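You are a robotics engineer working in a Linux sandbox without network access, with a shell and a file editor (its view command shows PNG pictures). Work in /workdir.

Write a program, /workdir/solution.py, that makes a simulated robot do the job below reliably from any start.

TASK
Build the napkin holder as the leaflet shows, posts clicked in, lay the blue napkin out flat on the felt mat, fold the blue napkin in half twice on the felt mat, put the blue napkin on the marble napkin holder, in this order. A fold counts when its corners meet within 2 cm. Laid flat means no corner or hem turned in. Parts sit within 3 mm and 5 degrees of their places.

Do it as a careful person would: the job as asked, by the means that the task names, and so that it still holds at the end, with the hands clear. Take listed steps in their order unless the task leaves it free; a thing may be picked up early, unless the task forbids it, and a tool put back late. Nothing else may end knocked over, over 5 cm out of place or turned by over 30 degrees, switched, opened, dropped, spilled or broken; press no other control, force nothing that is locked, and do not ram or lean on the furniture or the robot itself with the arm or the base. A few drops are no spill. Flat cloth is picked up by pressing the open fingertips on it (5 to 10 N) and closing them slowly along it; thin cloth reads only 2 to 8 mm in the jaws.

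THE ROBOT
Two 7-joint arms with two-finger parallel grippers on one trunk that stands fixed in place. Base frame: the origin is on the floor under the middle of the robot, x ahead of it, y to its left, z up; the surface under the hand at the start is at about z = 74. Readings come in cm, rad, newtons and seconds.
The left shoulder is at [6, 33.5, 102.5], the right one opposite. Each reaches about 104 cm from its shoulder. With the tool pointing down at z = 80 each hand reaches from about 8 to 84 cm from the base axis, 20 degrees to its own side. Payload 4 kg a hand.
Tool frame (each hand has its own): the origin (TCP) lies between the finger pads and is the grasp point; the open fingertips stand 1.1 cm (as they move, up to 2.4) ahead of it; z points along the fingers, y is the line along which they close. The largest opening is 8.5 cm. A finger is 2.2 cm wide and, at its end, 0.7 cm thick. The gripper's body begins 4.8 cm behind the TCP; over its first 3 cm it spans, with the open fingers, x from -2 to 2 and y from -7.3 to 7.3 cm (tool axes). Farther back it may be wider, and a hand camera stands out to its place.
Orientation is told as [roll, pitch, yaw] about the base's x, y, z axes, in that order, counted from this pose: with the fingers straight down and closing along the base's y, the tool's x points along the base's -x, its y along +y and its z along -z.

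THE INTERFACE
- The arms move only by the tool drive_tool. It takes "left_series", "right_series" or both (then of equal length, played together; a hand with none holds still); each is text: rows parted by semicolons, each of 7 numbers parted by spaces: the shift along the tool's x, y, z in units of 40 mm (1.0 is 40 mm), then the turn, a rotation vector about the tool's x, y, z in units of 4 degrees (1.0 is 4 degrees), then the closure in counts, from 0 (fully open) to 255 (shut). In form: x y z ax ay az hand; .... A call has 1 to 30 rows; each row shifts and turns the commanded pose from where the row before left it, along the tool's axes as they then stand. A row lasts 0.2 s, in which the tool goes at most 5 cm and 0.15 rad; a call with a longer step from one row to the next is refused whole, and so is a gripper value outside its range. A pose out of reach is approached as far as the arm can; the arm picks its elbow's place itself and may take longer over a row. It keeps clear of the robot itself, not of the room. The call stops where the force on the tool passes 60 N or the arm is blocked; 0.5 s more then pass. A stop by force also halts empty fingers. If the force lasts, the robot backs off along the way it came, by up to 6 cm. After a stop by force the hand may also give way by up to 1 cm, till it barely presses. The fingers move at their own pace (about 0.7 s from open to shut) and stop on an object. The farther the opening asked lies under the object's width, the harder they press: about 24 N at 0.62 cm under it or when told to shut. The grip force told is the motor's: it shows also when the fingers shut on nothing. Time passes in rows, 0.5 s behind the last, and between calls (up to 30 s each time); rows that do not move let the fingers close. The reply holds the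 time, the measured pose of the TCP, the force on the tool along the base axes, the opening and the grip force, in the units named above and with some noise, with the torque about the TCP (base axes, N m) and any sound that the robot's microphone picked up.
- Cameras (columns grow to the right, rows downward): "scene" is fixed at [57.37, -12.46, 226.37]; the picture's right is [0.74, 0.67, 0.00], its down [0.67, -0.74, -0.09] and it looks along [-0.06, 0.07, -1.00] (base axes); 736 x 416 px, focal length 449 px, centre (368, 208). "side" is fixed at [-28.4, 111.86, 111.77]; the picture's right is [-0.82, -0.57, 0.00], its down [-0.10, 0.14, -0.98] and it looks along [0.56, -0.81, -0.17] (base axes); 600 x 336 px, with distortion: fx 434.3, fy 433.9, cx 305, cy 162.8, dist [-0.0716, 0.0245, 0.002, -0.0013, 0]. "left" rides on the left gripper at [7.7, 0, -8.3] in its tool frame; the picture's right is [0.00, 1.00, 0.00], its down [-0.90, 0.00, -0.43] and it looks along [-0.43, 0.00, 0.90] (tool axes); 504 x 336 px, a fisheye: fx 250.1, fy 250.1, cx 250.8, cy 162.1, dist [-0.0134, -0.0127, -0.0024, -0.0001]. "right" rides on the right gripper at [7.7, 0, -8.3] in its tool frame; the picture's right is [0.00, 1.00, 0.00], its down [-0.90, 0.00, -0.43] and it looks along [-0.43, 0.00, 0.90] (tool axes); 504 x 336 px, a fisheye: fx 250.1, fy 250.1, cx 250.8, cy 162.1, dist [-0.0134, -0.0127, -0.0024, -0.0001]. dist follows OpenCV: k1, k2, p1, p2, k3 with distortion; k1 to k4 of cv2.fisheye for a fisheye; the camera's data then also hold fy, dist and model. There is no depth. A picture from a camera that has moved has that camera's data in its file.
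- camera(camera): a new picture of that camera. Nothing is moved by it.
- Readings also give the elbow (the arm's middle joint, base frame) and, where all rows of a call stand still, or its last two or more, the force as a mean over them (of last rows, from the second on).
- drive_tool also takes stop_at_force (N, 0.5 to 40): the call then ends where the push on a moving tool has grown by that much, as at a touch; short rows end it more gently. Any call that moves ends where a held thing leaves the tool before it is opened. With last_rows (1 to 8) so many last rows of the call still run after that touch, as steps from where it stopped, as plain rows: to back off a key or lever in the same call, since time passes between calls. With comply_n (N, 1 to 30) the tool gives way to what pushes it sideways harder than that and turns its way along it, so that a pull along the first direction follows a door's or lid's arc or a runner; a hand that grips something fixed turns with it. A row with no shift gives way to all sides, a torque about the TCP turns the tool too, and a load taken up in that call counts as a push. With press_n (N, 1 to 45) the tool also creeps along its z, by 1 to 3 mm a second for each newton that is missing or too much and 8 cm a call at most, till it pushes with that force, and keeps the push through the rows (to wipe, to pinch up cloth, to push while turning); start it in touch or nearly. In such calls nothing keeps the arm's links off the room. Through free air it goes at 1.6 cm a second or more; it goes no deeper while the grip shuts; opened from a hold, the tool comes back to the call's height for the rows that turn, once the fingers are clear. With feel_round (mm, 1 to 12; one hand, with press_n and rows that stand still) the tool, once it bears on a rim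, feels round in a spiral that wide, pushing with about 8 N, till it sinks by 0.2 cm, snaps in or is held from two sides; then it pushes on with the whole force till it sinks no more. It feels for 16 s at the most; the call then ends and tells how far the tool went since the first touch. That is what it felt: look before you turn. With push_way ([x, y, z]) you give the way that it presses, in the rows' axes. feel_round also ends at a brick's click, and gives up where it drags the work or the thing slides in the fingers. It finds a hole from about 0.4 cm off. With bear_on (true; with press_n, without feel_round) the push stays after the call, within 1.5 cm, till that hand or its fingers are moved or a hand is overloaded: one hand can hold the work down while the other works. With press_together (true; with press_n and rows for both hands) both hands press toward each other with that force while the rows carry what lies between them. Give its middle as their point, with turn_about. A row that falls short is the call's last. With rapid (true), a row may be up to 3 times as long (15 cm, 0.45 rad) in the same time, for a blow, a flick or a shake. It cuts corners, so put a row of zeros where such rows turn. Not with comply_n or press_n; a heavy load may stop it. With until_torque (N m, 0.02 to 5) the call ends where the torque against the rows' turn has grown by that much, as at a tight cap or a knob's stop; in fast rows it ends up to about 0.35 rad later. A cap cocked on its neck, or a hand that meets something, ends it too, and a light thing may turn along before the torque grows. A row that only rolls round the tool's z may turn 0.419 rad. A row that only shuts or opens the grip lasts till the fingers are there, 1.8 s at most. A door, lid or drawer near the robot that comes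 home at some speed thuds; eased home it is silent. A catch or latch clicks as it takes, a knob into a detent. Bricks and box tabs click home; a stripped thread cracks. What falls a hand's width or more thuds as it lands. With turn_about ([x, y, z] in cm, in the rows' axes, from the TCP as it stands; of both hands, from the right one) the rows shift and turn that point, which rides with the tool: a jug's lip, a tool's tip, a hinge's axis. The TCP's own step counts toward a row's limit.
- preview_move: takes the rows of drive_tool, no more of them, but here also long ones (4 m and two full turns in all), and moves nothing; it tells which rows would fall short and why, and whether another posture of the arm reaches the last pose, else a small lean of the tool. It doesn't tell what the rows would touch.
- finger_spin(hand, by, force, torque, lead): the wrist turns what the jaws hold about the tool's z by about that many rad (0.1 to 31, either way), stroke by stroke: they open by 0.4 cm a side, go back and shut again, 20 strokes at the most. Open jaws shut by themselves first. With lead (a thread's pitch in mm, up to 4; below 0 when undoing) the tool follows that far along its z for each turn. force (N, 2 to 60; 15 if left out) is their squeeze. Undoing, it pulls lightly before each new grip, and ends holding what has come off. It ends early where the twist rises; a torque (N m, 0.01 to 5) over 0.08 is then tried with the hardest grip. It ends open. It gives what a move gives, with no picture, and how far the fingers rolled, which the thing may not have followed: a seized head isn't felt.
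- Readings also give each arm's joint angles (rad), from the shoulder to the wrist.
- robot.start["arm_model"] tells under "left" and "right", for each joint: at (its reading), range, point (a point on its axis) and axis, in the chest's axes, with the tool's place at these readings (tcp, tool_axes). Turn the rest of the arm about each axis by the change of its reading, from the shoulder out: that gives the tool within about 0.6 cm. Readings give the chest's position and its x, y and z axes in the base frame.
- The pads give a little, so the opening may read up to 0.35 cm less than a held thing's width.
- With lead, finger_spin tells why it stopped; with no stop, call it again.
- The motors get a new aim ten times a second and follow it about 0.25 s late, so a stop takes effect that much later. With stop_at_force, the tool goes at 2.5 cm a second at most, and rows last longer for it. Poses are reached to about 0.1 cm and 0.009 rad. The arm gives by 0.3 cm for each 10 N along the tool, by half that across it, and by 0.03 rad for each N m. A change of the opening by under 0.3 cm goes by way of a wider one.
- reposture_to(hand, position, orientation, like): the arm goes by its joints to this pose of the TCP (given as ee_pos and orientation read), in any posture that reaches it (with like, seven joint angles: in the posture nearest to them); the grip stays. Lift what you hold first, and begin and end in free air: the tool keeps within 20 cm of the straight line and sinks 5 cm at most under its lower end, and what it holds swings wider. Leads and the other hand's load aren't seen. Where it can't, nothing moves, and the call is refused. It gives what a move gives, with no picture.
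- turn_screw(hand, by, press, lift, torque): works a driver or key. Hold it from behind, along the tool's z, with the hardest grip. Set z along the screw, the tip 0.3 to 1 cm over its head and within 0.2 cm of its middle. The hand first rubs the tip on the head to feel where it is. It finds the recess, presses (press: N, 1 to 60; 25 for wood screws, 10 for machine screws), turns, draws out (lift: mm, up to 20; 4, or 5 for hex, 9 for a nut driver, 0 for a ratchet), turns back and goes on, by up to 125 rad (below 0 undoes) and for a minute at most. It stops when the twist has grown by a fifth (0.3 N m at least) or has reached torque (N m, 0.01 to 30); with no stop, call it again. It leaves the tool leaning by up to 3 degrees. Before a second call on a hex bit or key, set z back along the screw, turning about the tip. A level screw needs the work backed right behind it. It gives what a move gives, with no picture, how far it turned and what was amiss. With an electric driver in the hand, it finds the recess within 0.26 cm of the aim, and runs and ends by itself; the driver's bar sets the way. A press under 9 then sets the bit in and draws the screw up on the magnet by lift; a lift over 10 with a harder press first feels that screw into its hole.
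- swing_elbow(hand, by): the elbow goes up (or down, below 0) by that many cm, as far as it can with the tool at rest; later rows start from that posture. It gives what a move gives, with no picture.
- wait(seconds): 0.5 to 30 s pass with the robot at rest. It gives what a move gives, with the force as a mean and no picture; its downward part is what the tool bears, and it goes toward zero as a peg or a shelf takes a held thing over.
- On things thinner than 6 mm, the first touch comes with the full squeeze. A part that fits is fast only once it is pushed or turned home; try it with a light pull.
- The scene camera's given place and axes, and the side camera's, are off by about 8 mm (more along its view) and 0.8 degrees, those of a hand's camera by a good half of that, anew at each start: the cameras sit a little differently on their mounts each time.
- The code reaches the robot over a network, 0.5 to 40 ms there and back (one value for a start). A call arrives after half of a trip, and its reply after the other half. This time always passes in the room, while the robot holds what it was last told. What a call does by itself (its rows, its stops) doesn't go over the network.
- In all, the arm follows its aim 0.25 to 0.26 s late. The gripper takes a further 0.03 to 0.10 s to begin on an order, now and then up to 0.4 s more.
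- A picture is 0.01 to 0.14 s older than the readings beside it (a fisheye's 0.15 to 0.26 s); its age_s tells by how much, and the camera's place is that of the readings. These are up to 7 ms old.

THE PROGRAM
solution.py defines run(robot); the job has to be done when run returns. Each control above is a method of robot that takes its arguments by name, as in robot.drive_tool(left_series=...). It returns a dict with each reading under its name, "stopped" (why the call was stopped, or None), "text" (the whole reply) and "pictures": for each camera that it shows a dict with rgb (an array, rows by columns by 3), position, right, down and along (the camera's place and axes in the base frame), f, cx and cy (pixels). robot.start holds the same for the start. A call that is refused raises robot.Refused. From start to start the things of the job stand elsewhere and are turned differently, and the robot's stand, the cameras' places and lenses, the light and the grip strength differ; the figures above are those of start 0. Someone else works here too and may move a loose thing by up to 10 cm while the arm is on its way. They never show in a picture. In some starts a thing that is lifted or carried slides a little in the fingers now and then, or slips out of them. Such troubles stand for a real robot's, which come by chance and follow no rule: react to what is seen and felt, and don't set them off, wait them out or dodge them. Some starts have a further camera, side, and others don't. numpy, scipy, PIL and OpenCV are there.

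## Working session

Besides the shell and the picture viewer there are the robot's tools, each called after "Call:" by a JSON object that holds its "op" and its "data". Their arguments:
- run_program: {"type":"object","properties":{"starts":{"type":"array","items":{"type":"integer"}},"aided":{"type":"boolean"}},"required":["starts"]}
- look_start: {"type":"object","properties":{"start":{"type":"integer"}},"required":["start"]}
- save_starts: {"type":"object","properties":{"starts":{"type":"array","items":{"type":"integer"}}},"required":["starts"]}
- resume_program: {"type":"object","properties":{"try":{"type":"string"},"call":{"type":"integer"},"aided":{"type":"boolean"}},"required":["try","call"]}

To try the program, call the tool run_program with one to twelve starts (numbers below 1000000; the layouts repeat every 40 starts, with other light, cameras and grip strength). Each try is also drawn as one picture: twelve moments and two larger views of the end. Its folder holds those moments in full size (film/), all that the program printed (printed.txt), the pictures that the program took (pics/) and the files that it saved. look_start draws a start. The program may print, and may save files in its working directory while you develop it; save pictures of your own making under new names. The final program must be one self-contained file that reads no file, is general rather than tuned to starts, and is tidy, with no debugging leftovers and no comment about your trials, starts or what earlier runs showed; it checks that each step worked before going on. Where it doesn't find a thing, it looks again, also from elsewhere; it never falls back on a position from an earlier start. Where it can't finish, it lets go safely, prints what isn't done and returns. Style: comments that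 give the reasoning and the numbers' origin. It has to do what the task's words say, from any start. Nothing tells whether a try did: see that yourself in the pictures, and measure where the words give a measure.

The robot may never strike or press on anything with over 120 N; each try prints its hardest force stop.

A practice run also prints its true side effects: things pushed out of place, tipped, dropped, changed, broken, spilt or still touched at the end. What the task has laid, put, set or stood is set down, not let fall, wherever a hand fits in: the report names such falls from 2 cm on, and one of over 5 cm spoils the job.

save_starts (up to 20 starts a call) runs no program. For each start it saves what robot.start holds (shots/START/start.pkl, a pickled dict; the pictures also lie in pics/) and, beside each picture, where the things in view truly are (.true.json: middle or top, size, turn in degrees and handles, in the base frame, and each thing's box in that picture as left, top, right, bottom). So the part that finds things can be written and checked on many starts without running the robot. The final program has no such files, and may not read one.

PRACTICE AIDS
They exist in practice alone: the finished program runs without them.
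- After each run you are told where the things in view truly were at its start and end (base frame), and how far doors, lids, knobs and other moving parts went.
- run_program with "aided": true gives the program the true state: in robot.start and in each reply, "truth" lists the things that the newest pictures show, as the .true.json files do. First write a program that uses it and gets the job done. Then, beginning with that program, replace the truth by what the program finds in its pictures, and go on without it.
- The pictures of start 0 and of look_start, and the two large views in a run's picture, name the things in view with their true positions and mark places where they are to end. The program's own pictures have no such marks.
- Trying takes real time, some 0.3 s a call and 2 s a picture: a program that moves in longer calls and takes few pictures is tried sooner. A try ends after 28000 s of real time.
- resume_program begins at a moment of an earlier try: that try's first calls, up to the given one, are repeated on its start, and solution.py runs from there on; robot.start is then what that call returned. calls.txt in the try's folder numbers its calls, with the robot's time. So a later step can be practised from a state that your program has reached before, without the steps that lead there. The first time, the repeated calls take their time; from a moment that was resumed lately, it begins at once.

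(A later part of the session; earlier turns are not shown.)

```bash
cd /workdir; cat src/60_spread.py
```

```text
# ---------------------------------------------------------------------------------------------
# Handling the napkin
# ---------------------------------------------------------------------------------------------

PINCH = 3.6  # opening from which flat cloth buckles up into a ridge that the jaws can hold
# A corner is pinched so that this ridge runs along one hem and out through the other, where it is free
# to rise. The middle between the fingers keeps so far from these hems that both stand wholly on cloth.
FROM_HEM, FROM_SIDE = 2.9, 1.5
# The knuckles, the finger links and the camera's housing, in the tool's axes.
HAND_HULL = np.array([(x, y * side, z) for side in (-1, 1)
                      for x, y, z in ((-2, 7.3, -4.8), (2, 7.3, -4.8), (0, 4.5, -1), (10.5, 2.5, -7))])
Pinch = namedtuple("Pinch", "cost xy axes side")
# Where a corner is to go, the heading of the cloth from it there, and the side (1 is left) of the
# corner's middle line on which the hem lies that is to be held.
Goal = namedtuple("Goal", "xy runs hem")


class Cloth:
    """What the hands can do with cloth."""

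    def __init__(self, bench):
        self.bench, self.arms, self.mat = bench, bench.arms, bench.mat
        self.side = {}  # for each hand that is shut on cloth: its camera's side, counted from the way the cloth runs

    def holds(self, hand):
        """Cloth reads 0.8 mm or more, empty jaws under 0.3 mm."""
        return hand in self.side and 0.045 < self.arms.opening(hand) < 1.6

    def holds_firmly(self, hand):
        """A ridge that reaches well up between the pads reads 1.5 mm or more."""
        return self.holds(hand) and self.arms.opening(hand) > 0.145

    def overview(self, hand, xy, z=116):
        """The napkin's outline, looked for from elsewhere too if it isn't seen whole at the given place."""
        bench, mat = self.bench, self.mat
        bench.rise(hand, 88)
        self.arms.straighten(hand, SWIVEL[hand], 0.6)
        for place in (xy, mat.place(2, 25 if hand == "left" else -5), mat.place(8, 5)):
            views = [bench.look_at(hand, at(place, MAT_Z), z, mat.yaw, 20 * DEG, 0)]
            outline = find_napkin(views, mat.place(2, 3), (32, 54), MAT_Z + 0.2)
            if outline and len(outline.cut):
                views.append(bench.look_at(hand, at((place + outline.cut.mean(0)) / 2, MAT_Z), z, mat.yaw, 20 * DEG))
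                outline = find_napkin(views, mat.place(2, 3), (32, 54), MAT_Z + 0.2)
            if outline and outline.share > 0.08:
                note('OUTLINE', outline.share, mat.local(outline.box.middle), outline.size, outline.box.yaw / DEG, outline.dent, [round(c.angle / DEG) for c in outline.corners], napkin())  # DEV
                return outline
        raise Failed("the napkin was not found")

    def cramped(self, position, axes):
        """How deep the hand would reach into the space of the holder's rails and posts."""
        points = position + HAND_HULL @ axes.T
        depth = np.c_[SOCKET_OFF + 1.6 - np.abs(self.bench.holder.local(points)), RAIL_SEATED_Z + 2 - points[:, 2]]
        return max(0.0, depth.min(1).max())

    def pinch_pose(self, hand, corner, goal, deeper=0.0):
        """Where and how to pinch a corner.

        Where the arm's range or the holder forbid the best pose, the ridge runs along the other hem or askew.
        """
        turning = wrap(goal.runs - heading(corner.inward)) - outward(hand, goal.xy) + outward(hand, corner.xy)
        narrowing = (FROM_HEM + PINCH / 2) / math.tan(np.clip(corner.angle, 60 * DEG, 90 * DEG))
        options = []
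        for hem, half, askew in itertools.product((1, -1), (0, math.pi), (0, 20 * DEG, -20 * DEG)):
            along = heading(corner.inward) + hem * corner.angle / 2
            xy = Frame(corner.xy, along).place(FROM_SIDE + narrowing + deeper + abs(askew), -hem * (FROM_HEM + deeper))
            side = along + half + askew
            pose = tips(at(xy, MAT_Z), level(hand, at(xy, MAT_Z), side))
            wound = wrap(side - outward(hand, xy))
            cost = (self.bench.trouble(hand, *pose) + 5 * self.cramped(*pose) + 3 * abs(askew) + 0.05 * half
                    + 1.5 * (hem != goal.hem) + 4 * max(0, max(abs(wound), abs(wound + turning)) - 140 * DEG)
                    + 5 * (not self.is_level_under(xy, side)))
            options.append(Pinch(cost, xy, pose[1], hem * 45 * DEG + half + askew))
        return min(options, key=lambda option: option.cost)

    def is_level_under(self, xy, side):
        """Whether both fingers stand on one level there: a finger jams on the mat's edge."""
        spots = [Frame(xy, side).place(a, b) for a in (-0.9, 0.9) for b in (-2.3, 2.3)]
        return len({self.bench.floor(spot) for spot in spots}) == 1

    def close_look(self, hand, corner, goal):
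        """The same corner seen from close by, or None if the napkin is no longer there."""
        floor = self.bench.floor(corner.xy)
        side = heading(self.pinch_pose(hand, corner, goal).axes[:, 0])
        self.bench.rise(hand, 86)
        view = self.bench.look_at(hand, at(corner.xy + corner.inward, floor), 88, side, 10 * DEG, 0)
        outline = find_napkin([view], corner.xy, 10, floor + 0.25)
        if outline is None:
            return None
        near = [other for other in outline.corners if norm(other.xy - corner.xy) < 2.5]
        if near:
            return min(near, key=lambda other: norm(other.xy - corner.xy))
        return corner if outline.covers(corner.xy + corner.inward * 2)[0] else None

    def land(self, spots, opening, force):
        """Bring the fingertips down on {hand: (xy, axes)} till each feels a force."""
        floors = {hand: self.bench.floor(xy) for hand, (xy, _) in spots.items()}
        for hand in spots:
            self.bench.rise(hand, floors[hand] + 6)
        for height, speed in ((6.0, 20), (1.6, 10)):
            self.arms.move({hand: (at(xy, floors[hand] + height) - tip_ahead(opening) * axes[:, 2], axes, grip_for(opening))
                            for hand, (xy, axes) in spots.items()}, speed=speed)
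        for hand in spots:
            self.arms.shift(hand, -UP * 2.8, speed=3, stop_at_force=force)

    def pinch(self, spots, force=8, drift=np.zeros(3)):
        """Press the open fingertips on the cloth at {hand: (xy, axes)} and close them slowly.

        The hand moves by `drift` as they close, so that one finger can stay where it is.
        """
        arms = self.arms
        self.land(spots, PINCH, 3)
        steps = np.r_[0, 0, np.linspace(0, 1, 9), 1]  # smaller steps would go by way of wider openings
        arms.play({hand: [(arms.aim[hand][0] + drift * k, arms.aim[hand][1], grip_for(PINCH * (1 - k))) for k in steps]
                   for hand in spots}, press_n=force)
        arms.move({hand: (arms.position(hand) + UP * 0.3, None) for hand in spots}, rest=2)
        note('PINCHED', {hand[0]: arms.opening(hand) for hand in spots})  # DEV

    def unpinch(self, hands, slide=0.0):
        """Undo pinches: bear on the cloth and open, so that the outer finger spreads the ridge toward the hem.

        The inner finger stays where it is, or follows by `slide` and draws the cloth behind it straight.
        """
        arms, paths = self.arms, {}
        for hand in hands:
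            arms.shift(hand, -UP * 2.0, speed=3, stop_at_force=2)
        for hand in hands:
            position, axes = arms.aim[hand]
            closing = at(unit(axes[:2, 1]), 0)
            out = closing * np.clip(-2 * closing[:2] @ way(self.runs(hand)), -1, 1)
            paths[hand] = [(position + out * (2.1 + slide) * k, axes, grip_for(4.2 * k)) for k in np.r_[0, np.linspace(0, 1, 10), 1]]
            del self.side[hand]
        arms.play(paths, lambda: True, press_n=4)
        self.lift_off(hands)

    def take_corners(self, corners, goals):
        """Pinch {hand: corner}, again and deeper where the jaws get no firm hold. True if all hold cloth."""
        for deeper in (0.0, 0.4, 1.0):
            loose, spots = [hand for hand in corners if not self.holds_firmly(hand)], {}
            if deeper:
                self.unpinch(loose)
            for hand in loose:
                corner = self.close_look(hand, corners[hand], goals[hand])
                note('CORNER', hand, corner and (corner.xy.round(1).tolist(), round(heading(corner.inward) / DEG), round(corner.angle / DEG)), corner and corner_off(corner.xy))  # DEV
                if corner is None:
                    return False
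                cost, xy, axes, self.side[hand] = self.pinch_pose(hand, corner, goals[hand], deeper)
                note('POSE', cost, round(self.side[hand] / DEG), goals[hand].hem)  # DEV
                spots[hand] = (xy, axes)
                self.arms.go(hand, *tips(at(xy, 84), axes, grip_for(PINCH)))
            self.pinch(spots)
            if all(map(self.holds_firmly, corners)):
                break
        return all(map(self.holds, corners))

    def fingertips(self, hand):
        position, axes = self.arms.pose(hand)
        return position + 2.45 * axes[:, 2]

    def runs(self, hand):
        """The heading in which the cloth runs from the hand that holds it."""
        axes = self.arms.aim[hand][1]
        upright = turn(unit(np.cross(axes[:, 2], -UP)) * math.acos(np.clip(-axes[2, 2], -1, 1))) @ axes
        return heading(upright[:, 0]) - self.side[hand]

    def span(self):
        return norm((self.fingertips("left") - self.fingertips("right"))[:2])

    def follow(self, goals, speed, rest=0):
        """Move through goals with cloth in the hands; False if it is lost."""
        def held():
            return all(map(self.holds, goals[0]))

        return held() and self.arms.move(goals, speed=speed, rest=rest, still_held=held) and held()

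    def carry(self, ways, speed=15, rest=0, lean=easy):
        """The same for [{hand: (place of the fingertips, heading of the cloth from them)}]."""
        return self.follow([{hand: tips(position, lean(hand, position, runs + self.side[hand]))
                             for hand, (position, runs) in goal.items()} for goal in ways], speed, rest)

    def let_go(self):
        """Put down what the hands hold, open them and lift them off."""
        arms, mat = self.arms, self.mat
        hanging = [hand for hand in HANDS if self.holds(hand) and self.fingertips(hand)[2] > MAT_Z + 3]
        if len(hanging) == 1:
            hand, other = hanging[0], HANDS[hanging[0] == "left"]
            self.release([other])
            self.bench.park(other)
            self.draw_out(hand)
        elif hanging:
            middle = (self.fingertips("left") + self.fingertips("right")) / 2
            back = mat.place(*np.clip(mat.local(middle), (-5, 0), (5, 20))) - middle[:2]
            arms.move([{hand: (arms.aim[hand][0] + at(back, down), None) for hand in HANDS}
                       for down in (0, MAT_Z + 3 - middle[2])], speed=12)
        self.release(HANDS)

    def draw_out(self, hand):
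        """Let the napkin hang from one hand and draw it down toward that hand's side.

        The left hand has room for 14 cm of drag. The napkin hangs up to 48 cm.
        """
        mat, runs = self.mat, self.mat.yaw - SIDE[hand] * math.pi / 2
        ahead = max(-6.0, 50 - mat.middle[0])
        if hand == "left":
            up, down = ((12, 49.5), (-15, 52.5)), ((-2, 47), (14, 35), (45, 3.5), (49, 1.5))
        else:
            up, down = ((5, 51), (30, 51)), ((22, 45), (-13, 6), (-15, 1.5))
        now = self.fingertips(hand)
        clear = 126 if self.mat.local(now)[1] < -20 else 98  # over the holder, it must first hang clear of the rails
        up, down = ([at(mat.place(ahead, left), MAT_Z + height) for left, height in part] for part in (up, down))
        return (self.carry([{hand: (position, runs)} for position in [at(now, max(now[2], clear))] + up], speed=20, rest=3)
                and self.carry([{hand: (position, runs)} for position in down]))

    def release(self, hands):
        """Open the hands that are shut and lift them off."""
        arms = self.arms
        hands = [hand for hand in hands if self.side.pop(hand, None) is not None]
        if hands:
            arms.move({hand: (None, None, grip_for(PINCH)) for hand in hands}, rest=1)
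            self.lift_off(hands)

    def lift_off(self, hands):
        self.arms.move({hand: (self.bench.above(hand, self.arms.aim[hand][0][2] + 7), None) for hand in hands}, speed=12)


# ---------------------------------------------------------------------------------------------
# Laying the napkin out
# ---------------------------------------------------------------------------------------------

class Track(Frame):
    """A way along which both hands draw the napkin down, from `first` to `last`."""

    def __init__(self, middle, yaw, first, last):
        super().__init__(middle, yaw)
        self.first, self.last = first, last

    def goal(self, hand, ahead=0.0, span=EDGE, runs=135 * DEG):
        """Where a hand is on this way, with the cloth running off at the angle `runs` from it."""
        side = SIDE[hand] * (1 if self.ahead[0] > 0 else -1)
        return Goal(self.place(ahead, side * span / 2), self.yaw - side * runs, side)


class Spreader(Cloth):
    """Hanging cloth sorts itself: its lowest tip is a true corner, and that trails when the cloth is
    drawn down over the table. So any grip gives one corner, the two grips together give its neighbour,
    and two neighbours open the whole napkin."""

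    def __init__(self, bench):
        super().__init__(bench)
        mat = self.mat
        # The held hem ends 4.7 cm beyond `last`, and upright hands reach to x = 74.5. On the way back, the
        # napkin starts clear of the leaflet; hung by a diagonal, it keeps left of the leaflet and the holder.
        self.forward = Track(mat.middle, mat.yaw, -24, min(13.6, 74.5 - mat.middle[0]))
        self.backward = Track(mat.middle, mat.yaw + math.pi, -18.5, 15.0)
        self.diagonal = Track(mat.place(0, 13), mat.yaw + math.pi, -20, 13)

    def spread(self):
        """Work on the napkin till it lies flat on the mat; returns its outline."""
        bench, mat = self.bench, self.mat
        bench.park("right")
        outline, held_at, smoothed, stuck = self.overview("left", mat.place(0, 15)), [], 0, 0
        for _ in range(14):
            if self.is_flat(outline):
                return outline
            hem = None
            try:
                if smoothed < 2 and self.nearly_flat(outline):
                    smoothed += 1
                    self.smooth(outline)
                else:
                    hem, smoothed = self.best_hem(outline, held_at) if stuck < 2 else None, 0
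                    held_at = self.lay_by_hem(*hem) if hem else self.unravel(outline)
                    note('DONE', bool(held_at), self.bench.robot.n, self.arms.state['clock'])  # DEV
            except bench.robot.Refused:
                held_at = []
            self.let_go()
            bench.park("right")
            outline = self.overview("left", mat.place(-4, 2))
            stuck = stuck + 1 if hem and outline.share < 0.7 else 0
        raise Failed("the napkin does not lie flat")

    def is_flat(self, outline):
        """A corner turned in is blunt and shortens a diagonal; a hem turned in shortens or dents a side."""
        ends = outline.ends
        side, diagonal = (np.linalg.norm(ends - np.roll(ends, k, axis=0), axis=1).min() for k in (1, 2))
        on_mat = np.all(np.abs(self.mat.local(outline.rim)) < MAT_HALF)
        sharp = all(any(norm(corner.xy - end) < 1 and 74 * DEG < corner.angle < 104 * DEG for corner in outline.corners)
                    for end in ends)
        note('FLAT?', outline.share, side, diagonal, outline.dent, on_mat, sharp)  # DEV
        return (on_mat and sharp and outline.share > 0.945 and outline.dent < 1.2
                and side > EDGE - 1.5 and diagonal > EDGE * math.sqrt(2) - 2.6)

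    def nearly_flat(self, outline):
        """Whether each corner lies open and within a short slide of its place."""
        for signs in itertools.product((-1, 1), repeat=2):
            end = outline.end(*signs)
            if norm(self.mat.local(end) - np.array(signs) * EDGE / 2) > 6.5 or not any(
                    norm(corner.xy - end) < 1.5 and 62 * DEG < corner.angle < 110 * DEG for corner in outline.corners):
                return False
        return outline.share > 0.86

    def smooth(self, outline):
        """Slide the corners out to those of a true square with shut fingertips, which draws out the slack."""
        arms, mat = self.arms, self.mat
        off = mat.local(outline.box.middle)
        middle = np.clip(off, -1.0, 1.0)
        first = -1 if off[0] > 0 else 1  # pull the napkin toward the mat's middle rather than push it
        for ahead in (first, -first):
            if ahead != first:
                self.bench.park("right")
                outline = self.overview("left", mat.place(-4, 0))
                if self.is_flat(outline):
                    return
            spots, slides = {}, {}
            for hand in HANDS:
                signs = np.array([ahead, SIDE[hand]])
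                end = outline.end(*signs)
                xy = end + unit(outline.cells[np.linalg.norm(outline.cells - end, axis=1) < 5].mean(0) - end) * 2.2
                slides[hand] = at(mat.place(*(middle + signs * EDGE / 2)) - end, 0)
                spots[hand] = (xy, easy(hand, at(xy + slides[hand][:2] / 2, MAT_Z), mat.yaw + 60 * DEG))
            note('SMOOTH', ahead, *slides.values())  # DEV
            self.bench.rise("right", 92)
            arms.move({hand: tips(at(xy, 88), axes, 255) for hand, (xy, axes) in spots.items()})
            self.land(spots, 0.0, 2)
            arms.move({hand: (arms.aim[hand][0] + slides[hand], None) for hand in HANDS}, speed=4, press_n=3)
            self.lift_off(HANDS)

    def best_hem(self, outline, held_at):
        """Two corners that look like the ends of one hem, by hand, and the track to lay them down on.

        Those last held are the least likely to lie open. The same face stays up on either track, so
        that the pinched corners don't roll over.
        """
        options = []
        for a, b in itertools.permutations(filter(self.can_pinch, outline.corners), 2):
            moving = left_of(unit(b.xy - a.xy))  # from the cloth across the hem; seen this way, a lies on the left
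            if 27 < norm(b.xy - a.xy) < 39.5 and np.mean((outline.cells - a.xy) @ moving > 2) < 0.06:
                onward = abs(wrap(heading(moving) - self.mat.yaw)) < 112 * DEG
                track, corners = (self.forward, dict(zip(HANDS, (a, b)))) if onward else (self.backward, dict(zip(HANDS, (b, a))))
                pinches = {hand: self.pinch_pose(hand, corner, track.goal(hand)) for hand, corner in corners.items()}
                cost = (abs(norm(b.xy - a.xy) - EDGE + 1) / 4 + 0.4 * abs(wrap(heading(moving) - track.yaw))
                        + 0.5 * crowding({hand: tips(at(pinch.xy, MAT_Z), pinch.axes) for hand, pinch in pinches.items()}))
                for hand, corner in corners.items():
                    cost += (abs(corner.angle - 90 * DEG) / (20 * DEG) + 0.4 * pinches[hand].cost
                             + 0.6 * any(norm(corner.xy - xy) < 8 for xy in held_at))
                options.append((cost, corners, track))
        note('HEMS', [(round(o[0], 1), round(o[2].yaw / DEG), [self.mat.local(c.xy).round().tolist() for c in o[1].values()]) for o in options])  # DEV
        options = [option for option in options if option[0] < 9]
        return min(options, key=lambda option: option[0])[1:] if options and outline.share > 0.46 else None

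    def can_pinch(self, corner):
        """Whether there is level table under this corner, away from the holder."""
        spot = corner.xy + corner.inward * 3.3
        ahead, left = self.mat.local(spot)
        return (-19.5 < ahead < 24 and -20 < left < 48.5
                and any(self.is_level_under(spot, heading(corner.inward) + hem * corner.angle / 2) for hem in (1, -1)))

    def unravel(self, outline):
        """From any heap to a napkin laid down by two neighbouring corners. Returns where they lie, or []."""
        mat, bench = self.mat, self.bench
        goal = Goal(mat.place(0, 15), mat.yaw - math.pi / 2, 1)

        def merit(corner):
            """The farther out a tip lies, the likelier it is a true corner."""
            pinch = self.pinch_pose("left", corner, goal)
            poses = {"left": tips(at(pinch.xy, MAT_Z), pinch.axes), "right": self.arms.aim["right"]}
            return norm(corner.xy - outline.middle) - pinch.cost - 3 * crowding(poses)

        ends = [corner for corner in outline.corners if self.can_pinch(corner) and corner.angle < 115 * DEG]
        corner = max(ends, key=merit, default=Corner(outline.middle + mat.left * 3, -mat.left, math.pi))
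        for tries_left in (2, 1, 0):
            if not (self.take_corners({"left": corner}, {"left": goal}) and self.draw_out("left")):
                return []
            outline = self.overview("right", mat.place(-5, 8), 108)
            held = self.fingertips("left")[:2]
            corner = outline.tip(unit(outline.middle - held))
            span = norm(corner.xy - held) - FROM_HEM
            note('SINGLE', span, corner.angle / DEG, corner_off(corner.xy), corner_off(held))  # DEV
            if self.can_pinch(corner) and (span > 34.5 and 60 * DEG < corner.angle < 110 * DEG or not tries_left):
                break
            self.release(["left"])
            bench.park("right")
        else:
            return []
        if not self.take_corners({"right": corner}, {"right": self.forward.goal("right")}):
            return []
        # The farthest that a corner of a square can hang below a chord that starts at its neighbour.
        hang = min(EDGE ** 2 / (self.span() + 3), EDGE - 2)
        if not (self.hang_up(self.diagonal, self.span() - 1, hang, 90 * DEG) and self.draw_down(self.diagonal, hang, 90 * DEG)):
            return []
        self.release(["left"])
        corner = self.overview("left", mat.place(0, 18), 108).tip(mat.ahead)
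        length = norm(corner.xy - self.fingertips("right")[:2])
        note('APEX', length, corner.angle / DEG, corner_off(corner.xy), corner_off(self.fingertips("right")))  # DEV
        # Two layers may lie there; set well inside the hems, the fingers take the upper one alone.
        if 24 < length < EDGE + 2 and self.take_corners({"left": corner}, {"left": self.forward.goal("left")}):
            return self.lay_out(self.forward)
        return []

    def both(self, track, ahead, height, span, runs):
        goals = {hand: track.goal(hand, ahead, span, runs) for hand in HANDS}
        return {hand: (at(goal.xy, MAT_Z + height), goal.runs) for hand, goal in goals.items()}

    def hang_up(self, track, span, hang, runs):
        """Lift the napkin between both hands till it hangs free over the start of a track."""
        now = {hand: self.fingertips(hand)[:2] for hand in HANDS}
        middle = (now["left"] + now["right"]) / 2
        turned = wrap(heading(now["left"] - now["right"]) - heading(track.goal("left").xy - track.goal("right").xy))
        slack = min(self.span() - 2, span)
        ways = [{hand: (at(now[hand] + unit(middle - now[hand]), MAT_Z + 10), self.runs(hand)) for hand in HANDS}]
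        # It swings round over the middle of the mat, away from the leaflet and the rails.
        over = self.mat.place(*np.clip(self.mat.local(middle), (-6, 2), (2, 20)))
        for place, k, height in (((middle + over) / 2, 0.7, 0.6), (over, 0.35, 0.9), (over, 0.0, 1.05)):
            swung = self.both(Track(place, track.yaw, 0, 0), 0, hang * height, slack, runs)
            ways.append({hand: (at(place, 0) + turn(UP * turned * k) @ (position - at(place, 0)), cloth + turned * k)
                         for hand, (position, cloth) in swung.items()})
        return self.carry(ways) and self.carry([self.both(track, track.first, hang + 2.5, span, runs)], speed=12, rest=3)

    def draw_down(self, track, hang, runs, low=0.7):
        """Lay the hanging napkin along a track, a little flatter than 45 degrees so that its end trails."""
        span, travel = self.span(), min(track.last - track.first, hang + 8)
        steps = ((0, 1), (0.28, 0.75), (0.53, 0.5), (0.75, 0.25), (0.95, 0))
        ways = [self.both(track, track.first + travel * k, hang * height + max(0.7, low * (1 - height)), span, runs)
                for k, height in steps]
        return self.carry(ways + [self.both(track, track.last, low, span, runs)], speed=12)

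    def lay_by_hem(self, corners, track):
        self.bench.rise("left", 90)
        return self.lay_out(track) if self.take_corners(corners, {hand: track.goal(hand) for hand in HANDS}) else []

    def lay_out(self, track):
        """Hang the napkin up by the hem between the hands, stretch that and lay it down. Returns where they let go."""
        arms, hang, runs = self.arms, EDGE - FROM_HEM - PINCH / 2, 135 * DEG
        longest = EDGE - 2 * FROM_SIDE + 1.5
        if not self.hang_up(track, min(self.span() - 1, longest - 4), hang, runs):
            return []
        # A hem pulls with 1.5 N when it is straight, and a firm pinch holds 4 N.
        apart = at(unit((self.fingertips("left") - self.fingertips("right"))[:2]), 0) * (longest - self.span()) / 2
        arms.move({hand: (arms.aim[hand][0] + apart * SIDE[hand], None) for hand in HANDS}, speed=0.7, stop_at_force=1.5)
        note('LAY', round(track.yaw / DEG), self.span(), arms.force("left"), arms.force("right"), arms.opening("left"), arms.opening("right"))  # DEV
        arms.move({hand: (arms.aim[hand][0] - unit(apart) * 0.2 * SIDE[hand], None) for hand in HANDS})
        # The strip beyond the pinches hangs down. It stays off the felt, and meets it on a short way back.
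        if not (self.draw_down(track, hang, runs, 2.0)
                and self.carry([self.both(track, track.last - 1.3, 0.6, self.span() - 0.2, runs)], speed=6, lean=level)):
            return []
        held_at = [self.fingertips(hand)[:2] for hand in HANDS]
        note('LAID', self.bench.robot.n, gaps_now(1))  # DEV
        self.unpinch(HANDS, 1.6)
        return held_at
```

```bash
cd /workdir; cat src/10_head.py src/20_motion.py src/25_cloth_motion.py
```

```text
"""Build the napkin holder, lay the napkin flat, fold it twice and put it on the holder.

Lengths are in cm and angles in rad, in the robot's base frame, unless a name says otherwise.
"""
import itertools
import math
import re
from collections import namedtuple
from functools import cached_property

import cv2
import numpy as np
from scipy import ndimage
from scipy.optimize import least_squares, minimize
from scipy.spatial.transform import Rotation

HANDS = ("left", "right")
UP = np.array([0.0, 0.0, 1.0])
DEG = math.pi / 180

TABLE_Z = 74.0
MAT_Z = 74.5


class Failed(Exception):
    """A step cannot be finished."""


def unit(v):
    v = np.asarray(v, float)
    return v / max(np.linalg.norm(v), 1e-9)


def norm(v):
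    return float(np.linalg.norm(v))


def wrap(angle, period=2 * math.pi):
    return (angle + period / 2) % period - period / 2


def heading(v):
    return math.atan2(v[1], v[0])


def way(angle):
    return np.array([math.cos(angle), math.sin(angle)])


def left_of(v):
    return np.array([-v[1], v[0]])


def at(xy, z):
    return np.array([xy[0], xy[1], z], float)


def turn(vector):
    return Rotation.from_rotvec(vector).as_matrix()


def turn_between(a, b):
    """The rotation vector, in base axes, that takes orientation a to b."""
    return Rotation.from_matrix(b @ a.T).as_rotvec()


class Frame:
    """A place and a heading on the table."""

    def __init__(self, middle, yaw=0.0):
        self.middle, self.yaw = np.array(middle[:2], float), yaw
        self.ahead, self.left = way(yaw), left_of(way(yaw))

    def place(self, ahead, left):
        return self.middle + self.ahead * ahead + self.left * left

    def local(self, xy):
        return (np.asarray(xy)[..., :2] - self.middle) @ np.array([self.ahead, self.left]).T


# ---------------------------------------------------------------------------------------------
# Motion
# ---------------------------------------------------------------------------------------------

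FINGERS_DOWN = np.diag([-1.0, 1.0, -1.0])
SHOULDER = {"left": np.array([6.0, 33.5, 102.5]), "right": np.array([6.0, -33.5, 102.5])}
UPPER_ARM, FOREARM, HAND_LENGTH = 42.1, 31.5, 31.0  # from the joint points of arm_model
ROW_SHIFT, ROW_TURN = 4.8, 0.145  # a little under what a row may do
GIVE = np.array([0.015, 0.015, 0.03])  # cm for each N along the tool's axes


def tool(side, lean=0.0, toward=None):
    """Tool axes with the fingers down and the camera on the side that has the heading `side`.

    The fingers then lean by `lean` toward the heading `toward`. By default that is the camera's
    side, which keeps the closing line level.
    """
    axes = turn(UP * (side - math.pi)) @ FINGERS_DOWN
    return turn(-at(left_of(way(side if toward is None else toward)), 0) * lean) @ axes


def elbow_and_wrist(hand, position, axes):
    """Where they are for a pose of the tool, with the elbow up."""
    wrist = position - HAND_LENGTH * axes[:, 2]
    along, span = unit(wrist - SHOULDER[hand]), min(norm(wrist - SHOULDER[hand]), UPPER_ARM + FOREARM - 0.1)
    foot = (UPPER_ARM ** 2 - FOREARM ** 2 + span ** 2) / (2 * span)
    height = math.sqrt(max(UPPER_ARM ** 2 - foot ** 2, 0))
    return SHOULDER[hand] + along * foot + unit(UP - along * along[2]) * height, wrist


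def arm_shape(hand, position, axes):
    """Shoulder-to-wrist distance, wrist bend and wrist twist.

    The twist is 0 with the camera opposite the elbow; the last joint ends at +-175 degrees of it.
    """
    elbow, wrist = elbow_and_wrist(hand, position, axes)
    forearm = axes.T @ unit(wrist - elbow)
    return norm(wrist - SHOULDER[hand]), math.acos(np.clip(forearm[2], -1, 1)), math.atan2(forearm[1], forearm[0])


def crowding(poses):
    """By how much the middle lines of the forearms and hands come nearer than 20 cm; at 14 they balk."""
    lines = []
    for hand, (position, axes) in poses.items():
        elbow, wrist = elbow_and_wrist(hand, position, axes)
        lines.append(np.r_[np.linspace(elbow, wrist, 8), np.linspace(wrist, position, 8)])
    return max(0.0, 20 - np.linalg.norm(lines[0][:, None] - lines[1], axis=2).min())


def strain(hand, position, axes):
    """How far a pose lies outside the range in which the arm moves freely; 0 inside it."""
    stretch, bend, twist = arm_shape(hand, position, axes)
    return (max(0, stretch - 70.0) + max(0, 29.0 - stretch)
            + max(0, bend - 106 * DEG) * 20 + max(0, 20 * DEG - bend) * 20
            + max(0, abs(twist) - 155 * DEG) * 20)


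def outward(hand, position):
    return heading(np.asarray(position[:2]) - SHOULDER[hand][:2])


def grip_for(opening):
    """Closure counts for an opening in cm (measured with empty fingers)."""
    return int(round(np.interp(opening, [0.0, 0.4, 1.8, 4.52, 8.5], [255, 240, 200, 120, 0])))


class Arms:
    """Drives the hands to poses given in the base frame."""

    def __init__(self, robot):
        self.robot = robot
        self.state = robot.start
        self.aim = {hand: self.pose(hand) for hand in HANDS}
        self.grip = {hand: grip_for(self.opening(hand)) if self.opening(hand) > 1.6 else 255 for hand in HANDS}

    def pose(self, hand):
        axes = Rotation.from_euler("xyz", self.state[hand + "_orientation"]).as_matrix() @ FINGERS_DOWN
        return np.array(self.state[hand + "_ee_pos"], float), axes

    def position(self, hand):
        return self.pose(hand)[0]

    def opening(self, hand):
        return self.state[hand + "_opening"]

    def force(self, hand):
        return np.array(self.state[hand + "_ft_force"], float)

    def play(self, paths, still_held=None, **options):
        """Run rows through the poses {hand: [(position, axes, grip), ...]}; True if not stopped.

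        Cloth that settles in the jaws can pass for a lost load. The rows go on if `still_held` says so.
        """
        series = {}
        for hand, path in paths.items():
            position, axes = self.aim[hand]
            series[hand] = []
            for new_position, new_axes, grip in path:
                shift = axes.T @ (new_position - position) / 4.0
                spin = axes.T @ turn_between(axes, new_axes) / (4 * DEG)
                series[hand].append(" ".join("%.4f" % v for v in (*shift, *spin)) + " %d" % grip)
                position, axes = new_position, new_axes
        count = len(next(iter(series.values())))
        for first in range(0, count, 30):
            last = min(first + 30, count)
            self.state = self.robot.drive_tool(
                **{hand + "_series": ";".join(rows[first:last]) for hand, rows in series.items()}, **options)
            for hand, path in paths.items():
                self.aim[hand], self.grip[hand] = path[last - 1][:2], path[last - 1][2]
            # The robot keeps its commanded pose from call to call, but moves it at a stop, while it
            # presses and where a row falls short. The measured pose and the arm's give then tell it.
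            moved = self.state["stopped"] or "press_n" in options or "out of reach" in self.state["text"]
            for hand in paths:
                position, axes = self.pose(hand)
                force = axes.T @ self.force(hand)
                if norm(force) > 3:
                    position = position - axes @ (force * GIVE)
                off = norm(position - self.aim[hand][0]) > 0.3 or norm(turn_between(axes, self.aim[hand][1])) > 0.02
                if moved or (off and norm(force) < 4):
                    self.aim[hand] = (position, axes)
            if self.state["stopped"]:
                lost = re.search(r"in row (\d+).*left the tool", self.state["text"])
                if not (lost and still_held and still_held()):
                    return False
                row = first + int(lost.group(1)) - 1
                return self.play({hand: path[row:] for hand, path in paths.items()}, still_held if row else None, **options)
        return True

    def line(self, hand, start, goal):
        """A pose as a function of 0..1 on a straight way, and its length, swing and roll.

        The hand rolls the way round that keeps the last joint off its ends.
        """
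        (p, a), (q, b) = start, goal
        cross = np.cross(a[:, 2], b[:, 2])
        swing = unit(cross) * math.atan2(norm(cross), a[:, 2] @ b[:, 2])
        rest = (turn(swing) @ a).T @ b
        roll = math.atan2(rest[1, 0], rest[0, 0])

        def pose(s, roll):
            return p + (q - p) * s, turn(swing * s) @ a @ turn(UP * roll * s)

        def wound(roll):
            twist = np.unwrap([arm_shape(hand, *pose(s, roll))[2] for s in np.linspace(0, 1, 17)])
            if start is self.aim[hand]:
                joint = self.state[hand + "_joint angles"][6] * (1 if hand == "right" else -1)
                twist += 2 * math.pi * round((joint - twist[0]) / (2 * math.pi))
            return max(abs(twist[-1]), 175 * DEG) + 0.01 * abs(roll)

        if abs(roll) > 0.1:
            roll = min(roll, roll - math.copysign(2 * math.pi, roll), key=wound)
        return (lambda s: pose(s, roll)), norm(q - p), norm(swing), abs(roll)

    def move(self, goals, speed=20.0, rest=0, **options):
        """Move straight to {hand: (position, axes[, grip])}; a list of such goals is a way through them.

        None keeps a value. The speed is in cm/s; `rest` rows that stand still are added.
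        """
        goals = goals if isinstance(goals, list) else [goals]
        paths = {hand: [] for hand in goals[0]}
        poses = {hand: self.aim[hand] for hand in paths}
        grips = {hand: self.grip[hand] for hand in paths}
        for goal in goals:
            lines, count = {}, 1
            for hand, (position, axes, *grip) in goal.items():
                end = (poses[hand][0] if position is None else np.array(position, float),
                       poses[hand][1] if axes is None else axes)
                lines[hand], length, swing, roll = self.line(hand, poses[hand], end)
                rows = max(length / min(speed * 0.2, ROW_SHIFT), math.hypot(swing, roll) / ROW_TURN)
                count = max(count, math.ceil(rows - 1e-6))
                poses[hand], grips[hand] = end, grip[0] if grip else grips[hand]
            for hand, pose in lines.items():
                paths[hand] += [(*pose(k / count), grips[hand]) for k in range(1, count + 1)]
        return self.play({hand: path + path[-1:] * rest for hand, path in paths.items()}, **options)

    def go(self, hand, position=None, axes=None, grip=None, **options):
        return self.move({hand: (position, axes) if grip is None else (position, axes, grip)}, **options)

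    def shift(self, hand, by, **options):
        return self.go(hand, self.aim[hand][0] + by, **options)

    def settle(self, hand, position, axes, speed=10.0):
        """Go to a pose and take out most of the 1 mm and half degree that the joints' play leaves."""
        if not self.go(hand, position, axes, speed=speed):
            return False
        for _ in range(3):
            now, now_axes = self.pose(hand)
            error, twist = position - now, turn_between(now_axes, axes)
            if norm(error[:2]) < 0.07 and abs(error[2]) < 0.15 and norm(twist) < 0.005:
                break
            aim, aim_axes = self.aim[hand]
            self.go(hand, aim + 0.6 * error, turn(0.6 * twist) @ aim_axes)
        return True

    def tool_pose(self, hand, angles):
        """Forward kinematics from the arm model in the start readings."""
        model = self.robot.start["arm_model"][hand]
        position, axes = np.array(model["tcp"], float), np.array(model["tool_axes"], float).T
        for k in reversed(range(7)):
            swing, point = turn(unit(model["axis"][k]) * (angles[k] - model["at"][k])), np.array(model["point"][k])
            position, axes = point + swing @ (position - point), swing @ axes
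        return position + self.state["chest position"], axes

    def straighten(self, hand, swivel, within=0.15):
        """Set the arm's third joint, which swings the elbow, while the tool stays where it is.

        Rows leave that joint nearly as it is, so the posture then holds for the moves that follow.
        A wrist that has bent through straight to its other side is turned back as well.
        """
        angles = np.array(self.state[hand + "_joint angles"], float)
        if angles[5] < 0:
            angles[4:] = angles[4] + math.pi, -angles[5], angles[6] + math.pi
        elif abs(angles[2] - swivel) < within:
            return
        position, axes = self.pose(hand)

        def miss(q, third):
            p, a = self.tool_pose(hand, q)
            return np.r_[p - position, 30 * turn_between(a, axes), 30 * (q[2] - third)]

        for third in np.linspace(angles[2], swivel, 5)[1:]:
            angles = least_squares(miss, angles, args=(third,)).x
        try:
            self.state = self.robot.reposture_to(
                hand=hand, position=self.state[hand + "_ee_pos"], orientation=self.state[hand + "_orientation"],
                like=[float(wrap(q)) for q in angles])
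        except self.robot.Refused:
            self.state = self.robot.swing_elbow(hand=hand, by=20)
        self.aim[hand] = self.pose(hand)

    def heard(self, sound):
        return any(line.startswith("heard") and sound in line for line in self.state["text"].split("\n"))

    def wait(self, seconds):
        self.state = self.robot.wait(seconds=seconds)

def tilt(axes, toward, angle):
    """The same tool with its fingers leaning by a further angle toward a level direction."""
    return turn(-at(left_of(toward), 0) * angle) @ axes


def easy(hand, position, side):
    """Tool axes for `side`, leaning from or toward the shoulder as little as the arm's range allows."""
    options = [tool(side, lean * DEG, outward(hand, position)) for lean in sorted(range(-30, 91, 5), key=abs)]
    return min(options, key=lambda axes: strain(hand, *tips(position, axes)))


def level(hand, position, side):
    """The same with the closing line kept level, as both fingertips must bear on flat cloth."""
    options = [tool(side, lean * DEG) for lean in sorted(range(-35, 36, 5), key=abs)]
    return min(options, key=lambda axes: strain(hand, *tips(position, axes)))


def tips(position, axes, *grip):
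    """The goal that puts the shut fingertips at a position."""
    return (position - 2.45 * axes[:, 2], axes, *grip)
```

```bash
cd /workdir; cat src/37_outline.py src/40_work.py; cat dev/spy.py dev/m2.py dev/m5.py dev/m11.py
```

```text
# ---------------------------------------------------------------------------------------------
# Finding the napkin
# ---------------------------------------------------------------------------------------------

EDGE = 36.6  # the napkin's edge, measured lying flat
Corner = namedtuple("Corner", "xy inward angle")


class Outline:
    """The napkin's outline as seen from straight above."""

    def __init__(self, grid, mask, unseen):
        self.grid, self.mask = grid, mask
        self.cells = grid.place(np.argwhere(mask))
        self.middle = self.cells.mean(0)
        self.share = len(self.cells) * grid.step ** 2 / EDGE ** 2  # of the flat napkin's area
        rim = max(cv2.findContours(mask.astype(np.uint8), cv2.RETR_EXTERNAL, cv2.CHAIN_APPROX_NONE)[0], key=len)
        rim = ndimage.gaussian_filter1d(grid.place(rim[:, 0, ::-1]), 1.5, axis=0, mode="wrap")
        run = np.r_[0, np.cumsum(np.linalg.norm(np.diff(rim, axis=0), axis=1))]
        self.rim = np.stack([np.interp(np.arange(0, run[-1], 0.1), run, rim[:, k]) for k in (0, 1)], axis=1)
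        self.cut = self.rim[grid.sample(ndimage.binary_dilation(unseen, iterations=3), self.rim) > 0.5]

    def covers(self, xy):
        return self.grid.sample(self.mask, np.atleast_2d(xy)) > 0.5

    @cached_property
    def corners(self):
        """Where the rim turns outward sharply, judged over 4 cm to either side."""
        before, after = (np.roll(self.rim, k, axis=0) - self.rim for k in (40, -40))
        before, after = (v / np.maximum(np.linalg.norm(v, axis=1, keepdims=True), 1e-9) for v in (before, after))
        angle = np.arccos(np.clip((before * after).sum(1), -1, 1))
        inward = before + after
        inward /= np.maximum(np.linalg.norm(inward, axis=1, keepdims=True), 1e-9)
        angle[~self.covers(self.rim + inward * 1.2)] = math.pi
        sharpest = (angle == ndimage.minimum_filter1d(angle, 61, mode="wrap")) & (angle < 135 * DEG)
        return [Corner(self.rim[k], inward[k], angle[k]) for k in np.flatnonzero(sharpest)]

    @cached_property
    def box(self):
        """The smallest rectangle round the outline, turned less than 45 degrees from the base's axes."""
        middle, _, degrees = cv2.minAreaRect(self.rim.astype(np.float32))
        return Frame(middle, wrap(degrees * DEG, math.pi / 2))

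    @cached_property
    def size(self):
        return np.ptp(self.box.local(self.rim), axis=0)

    def end(self, ahead, left):
        """The point of the rim that reaches farthest into one corner of that rectangle."""
        return self.rim[np.argmax(self.box.local(self.rim) @ (ahead, left))]

    @cached_property
    def ends(self):
        return np.array([self.end(*signs) for signs in ((1, 1), (-1, 1), (-1, -1), (1, -1))])

    def nearest(self, xy):
        return self.rim[np.argmin(np.linalg.norm(self.rim - xy, axis=1))]

    @cached_property
    def dent(self):
        """How far the rim strays from straight lines between its four ends."""
        inside = [(self.rim - a) @ left_of(unit(b - a)) for a, b in zip(self.ends, np.roll(self.ends, -1, axis=0))]
        return float(np.abs(np.min(inside, axis=0)).max())

    def tip(self, direction):
        """The corner that stands out farthest in a direction."""
        end = self.rim[np.argmax(self.rim @ direction)]
        near = [corner for corner in self.corners if norm(corner.xy - end) < 3]
        if near:
            return min(near, key=lambda corner: norm(corner.xy - end))
        return Corner(end, unit(self.cells[np.linalg.norm(self.cells - end, axis=1) < 5].mean(0) - end), 150 * DEG)


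def find_napkin(views, near, half, z):
    """The outline of the largest blue patch on the level z, or None."""
    grid = Grid(near, half, 0.15 if np.max(half) > 15 else 0.08)
    flats = [view.flatten(view.blue, grid, z) for view in views]
    least = np.min([np.where(known, flat, 9) for flat, known in flats], axis=0)
    blue = grid.blur(np.where(least > 8, 0, np.clip(least, 0, 1)), 0.12) > 0.5
    labels, count = ndimage.label(ndimage.binary_opening(blue, iterations=1))
    if count == 0:
        return None
    mask = ndimage.binary_fill_holes(labels == 1 + np.argmax(np.bincount(labels.ravel())[1:]))
    return Outline(grid, mask, least > 8) if mask.sum() * grid.step ** 2 > 6 else None


# ---------------------------------------------------------------------------------------------
# Looking
# ---------------------------------------------------------------------------------------------

SIDE = {"left": 1, "right": -1}
PARKED = {"left": np.array([38.0, 44.0, 106.0]), "right": np.array([30.0, -34.0, 104.0])}
SWIVEL = {"left": 0.0, "right": 0.25}  # the third joint with the elbow up; the right one keeps off the wall
SIGHT = unit([-0.27, 0.0, 0.96])  # in the tool's axes: the middle of what the fingers leave free


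class Bench:
    """The arms and their cameras, and what is known of the table."""

    def __init__(self, robot):
        self.robot, self.arms = robot, Arms(robot)
        self.mount = {hand: np.zeros(6) for hand in HANDS}
        self.balance = {hand: np.ones(3) for hand in HANDS}
        self.mat = self.holder = None

    def look(self, hand):
        """A picture with the arm at rest; it is up to 0.26 s old and the arm as much behind its aim."""
        self.arms.wait(0.5)
        note('LOOK', sys._getframe(1).f_code.co_name.replace('look_at', sys._getframe(2).f_code.co_name), self.robot.n + 1)  # DEV
        picture = self.robot.camera(camera=hand)["pictures"][hand]
        return View(picture, self.arms.pose(hand), self.arms.opening(hand), self.mount[hand], self.balance[hand])

    def trouble(self, hand, position, axes):
        """The arm's strain, plus how far its wrist would come into the strip before the wall."""
        wrist = position - HAND_LENGTH * axes[:, 2]
        limit = self.mat.middle[1] - 46 if self.mat else -40
        return strain(hand, position, axes) + 3 * max(0, limit - wrist[1])

    def look_at(self, hand, point, z, side, lean=0.0, grip=None):
        """Look at a point with the TCP at the height z, leaning more where the arm's range asks for it."""
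        poses = []
        for away, extra in itertools.product((0, 15, 30), (0, 10, -10, 20, -20, 30)):
            axes = tilt(tool(side, lean + extra * DEG), way(outward(hand, point)), away * DEG)
            camera, sight = axes @ CAMERA_IN_TOOL, axes @ SIGHT
            poses.append((at(point - camera - sight * (point[2] - z - camera[2]) / sight[2], z), axes))
        self.arms.go(hand, *min(poses, key=lambda pose: self.trouble(hand, *pose)), grip)
        return self.look(hand)

    def above(self, hand, z):
        """The place over the hand at a height, drawn toward the shoulder where the arm is too short for it."""
        position, axes = self.arms.aim[hand]
        short = max(0.0, arm_shape(hand, at(position, z), axes)[0] - 71)
        return at(position[:2] - way(outward(hand, position)) * short * 1.2, z)

    def rise(self, hand, z):
        if self.arms.aim[hand][0][2] < z - 0.1:
            self.arms.go(hand, self.above(hand, z), speed=15)

    def park(self, hand):
        """Take a hand out of the way. Moves near the shoulder let the elbow wander, so it is set up again."""
        self.rise(hand, 92)
        self.arms.straighten(hand, SWIVEL[hand], 0.5)
        self.arms.go(hand, PARKED[hand], tool(0), 0)

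    def get_ready(self):
        """Bring both arms into the elbow-up posture that the moves are planned for."""
        arms = self.arms
        homes = {"left": np.array([45.0, 24.0, 106.0]), "right": np.array([45.0, -14.0, 106.0])}
        arms.move({hand: (home, turn(UP * (outward(hand, home) - outward(hand, arms.position(hand))))
                          @ arms.pose(hand)[1], 0) for hand, home in homes.items()})
        arms.move({hand: (home, tool(0, 20 * DEG)) for hand, home in homes.items()})
        for hand in HANDS:
            arms.straighten(hand, SWIVEL[hand])
        self.park("left")

    def survey(self):
        """Find the mat, true the right camera on it, and find the mat again and the marble base."""
        for x, y, z in ((54, -5, 114), (60, -15, 112), (48, 5, 112), (54, -5, 100)):
            view = self.look_at("right", at((x, y), MAT_Z), z, 0, 10 * DEG)
            self.mat = find_mat(view.rebalanced(felt_balance([view], (x, y))))
            if self.mat:
                break
        else:
            raise Failed("the felt mat was not found")
        self.true_camera("right")
        view = self.look_at("right", at(self.mat.place(3, 0), MAT_Z), 117, self.mat.yaw, 20 * DEG)
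        self.mat = find_mat(view) or self.mat
        note('MAT', self.mat.middle, self.mat.yaw / DEG, truth('felt mat', 'top'))  # DEV
        self.find_base()

    def true_camera(self, hand):
        for shift in ((0, 0), (-5, 4), (-5, -4)):
            middle = at(self.mat.place(*shift), MAT_Z)
            views = [self.look_at(hand, middle, z, -SIDE[hand] * side * DEG, lean * DEG)
                     for side, z, lean in ((-60, 96, 0), (0, 86, 20), (70, 86, 0), (140, 92, 10))]
            self.balance[hand] = felt_balance(views, middle)
            self.mount[hand], misfit = calibrate([view.rebalanced(self.balance[hand]) for view in views], middle)
            note('CAL', hand, self.mount[hand][:3], self.mount[hand][3:] / DEG, misfit * 100)  # DEV
            self.robot.keep[hand] = (self.mount[hand], self.balance[hand])  # DEV
            if misfit < 0.04:
                return

    def find_base(self):
        """Look for the marble base where it was last seen, then beside the mat.

        Once the rails are on, they hide the sockets and show the place themselves.
        """
        places = [self.holder.middle] if self.holder else []
        places += [self.mat.place(0, -33), self.mat.place(-8, -40), self.mat.place(6, -25), self.mat.place(0, 0)]
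        self.rise("right", 92)
        holding = self.arms.grip["right"] == 255 and self.arms.opening("right") > 0.5
        for place in places:
            view = self.look_at("right", at(place, MARBLE_Z), 104, 0, 10 * DEG, 255 if holding else 0)
            holder = find_railed_holder(view, place) or find_holder(view)
            if holder:
                self.holder = holder
                note('HOLDER', holder.middle, holder.yaw / DEG, truth('marble napkin holder', 'top'))  # DEV
                return
        raise Failed("the marble base was not found")

    def floor(self, xy):
        """The height of what a thing at this place lies on."""
        if np.all(np.abs(self.holder.local(xy)) < MARBLE_HALF):
            return MARBLE_Z
        return MAT_Z if np.all(np.abs(self.mat.local(xy)) < MAT_HALF) else TABLE_Z


# ---- development only ----
import time, pickle, json, sys
real_run=run; LIMIT=1e9
class TimeUp(BaseException): pass
class Spy:
    def __init__(s, robot):
        s.r=robot; s.start=robot.start; s.Refused=robot.Refused; s.f=open('log.txt','w'); s.n=0; s.pics=[]; s.keep={}; s.truth=robot.start.get('truth'); s.t0=time.time(); s.state=robot.start
        global SPY; SPY=s
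    def note(s,*a):
        s.f.write('## '+' '.join(str(np.round(x,2).tolist()) if isinstance(x,np.ndarray) else ('%.2f'%x if isinstance(x,float) else str(x)) for x in a)+'\n'); s.f.flush()
    def __getattr__(s, name):
        fn=getattr(s.r,name)
        def call(**kw):
            t=time.time(); s.n+=1
            try: r=fn(**kw)
            except s.Refused as e:
                s.note('REFUSED',name,e); raise
            if 'truth' in r: s.truth=r['truth']
            if name=='camera':
                p=dict(r['pictures'][kw['camera']]); p.pop('rgb')
                s.pics.append(dict(n=s.n,cam=kw['camera'],pic=p,state={k:v for k,v in s.state.items() if k not in('pictures','text','truth','arm_model')},truth=r.get('truth'),keep=dict(s.keep),rgb=cv2.imencode('.png',r['pictures'][kw['camera']]['rgb'])[1]))
                nap=[t for t in r.get('truth',[]) if t['name']=='blue napkin']
                s.f.write('%d pic#%d %s %s\n'%(s.n,len(s.pics)-1,kw['camera'],(nap[0]['own_corners'],nap[0]['lies_open']) if nap else ''))
            elif 'clock' in r:
                s.state=r
                hs=[h for h in HANDS if h+'_series' in kw or kw.get('hand')==h] or HANDS
                o={k:v for k,v in kw.items() if 'series' not in k and k not in('hand','position','orientation','like')}
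                extra=[l for l in r['text'].split('\n') if not l.startswith(('clock','left_','right_','chest','left joints','right joints'))]
                s.f.write('%d %.1f (%.0f) %s %s'%(s.n,r['clock'],time.time()-s.t0,name[:5],o or ''))
                for h in hs:
                    q=r[h+'_joint angles']
                    s.f.write(' | %s %s %s F%s o%.2f/%.0f e%.0f,%.0f q%.1f,%.1f,%.1f,%.1f'%(h[0].upper(),r[h+'_ee_pos'],np.round(np.degrees(r[h+'_orientation']),1).tolist(),r[h+'_ft_force'],r[h+'_opening'],r[h+'_grasp_force'],r[h+'_elbow'][1],r[h+'_elbow'][2],q[2],q[4],q[5],q[6]))
                s.f.write(' '+' / '.join(extra).replace('the force on the tool changed by as much as was asked','FORCE').split('; the commanded')[0][:170]+'\n')
            s.f.flush()
            if r.get('clock',0)>LIMIT: raise TimeUp()
            return r
        return call
    def things(s,name): return [t for t in s.truth if t['name']==name]
    def done(s):
        pickle.dump(s.pics,open('pics.pkl','wb'))
def note(*a): SPY.note(*a)
def run(robot):
    s=Spy(robot)
    try: main(s)
    except TimeUp: s.note('TIMEUP'); print('time up')
    except Exception:
        import traceback; s.note(traceback.format_exc()); print(traceback.format_exc()[-600:])
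    finally: s.done()

def truth(name,key='centre',near=None):
    T=[t[key] for t in (SPY.truth or []) if t['name']==name]
    if near is not None and T: T=min(T,key=lambda c:norm(np.array(c[:2])-near[:2]))
    return 'T%s'%T

def napkin():
    T=[t for t in (SPY.truth or []) if t['name']=='blue napkin']
    return 'T%s %s'%(np.round(T[0]['own_corners'],1).tolist(),T[0]['lies_open']) if T else 'T-'

def _nap():
    T=[t for t in (SPY.truth or []) if t['name']=='blue napkin']
    return np.array(T[0]['own_corners']) if T else None
def corner_off(xy):
    C=_nap()
    return 'T-' if C is None else 'off%s'%np.sort(np.linalg.norm(C[:,:2]-xy[:2],axis=1))[:2].round(1).tolist()
def fold_gaps():
    C=_nap()
    if C is None: return 'T-'
    return 'gaps%s'%sorted(round(norm(a-b),1) for a,b in itertools.combinations(C,2))
DETAIL=0
def gaps_now(pics=0):
    if not DETAIL: return ''
    if pics:
        for h in HANDS: SPY.camera(camera=h)
    SPY.camera(camera='scene')
    return napkin()+' '+fold_gaps()

LIMIT=950; DETAIL=1
def main(robot): real_run(robot); note('END',robot.n)

DETAIL=1
def main(robot):
    b=restore(robot); f=Folder(b); f.side['right']=0.0
    o=find_napkin([b.look('left')],b.mat.middle,30,MAT_Z+0.3); note('START',gaps_now()); f.is_folded(o,(HALF,EDGE))
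    o=f.second_fold(o); note('AT',robot.n)
    note('END',f.put_on_holder(o))

DETAIL=1
def main(robot):
    b=restore(robot); f=Folder(b)
    o=find_napkin([b.look('left')],b.mat.middle,30,MAT_Z+0.2); note('START',gaps_now())
    note('END',f.put_on_holder(o))
```

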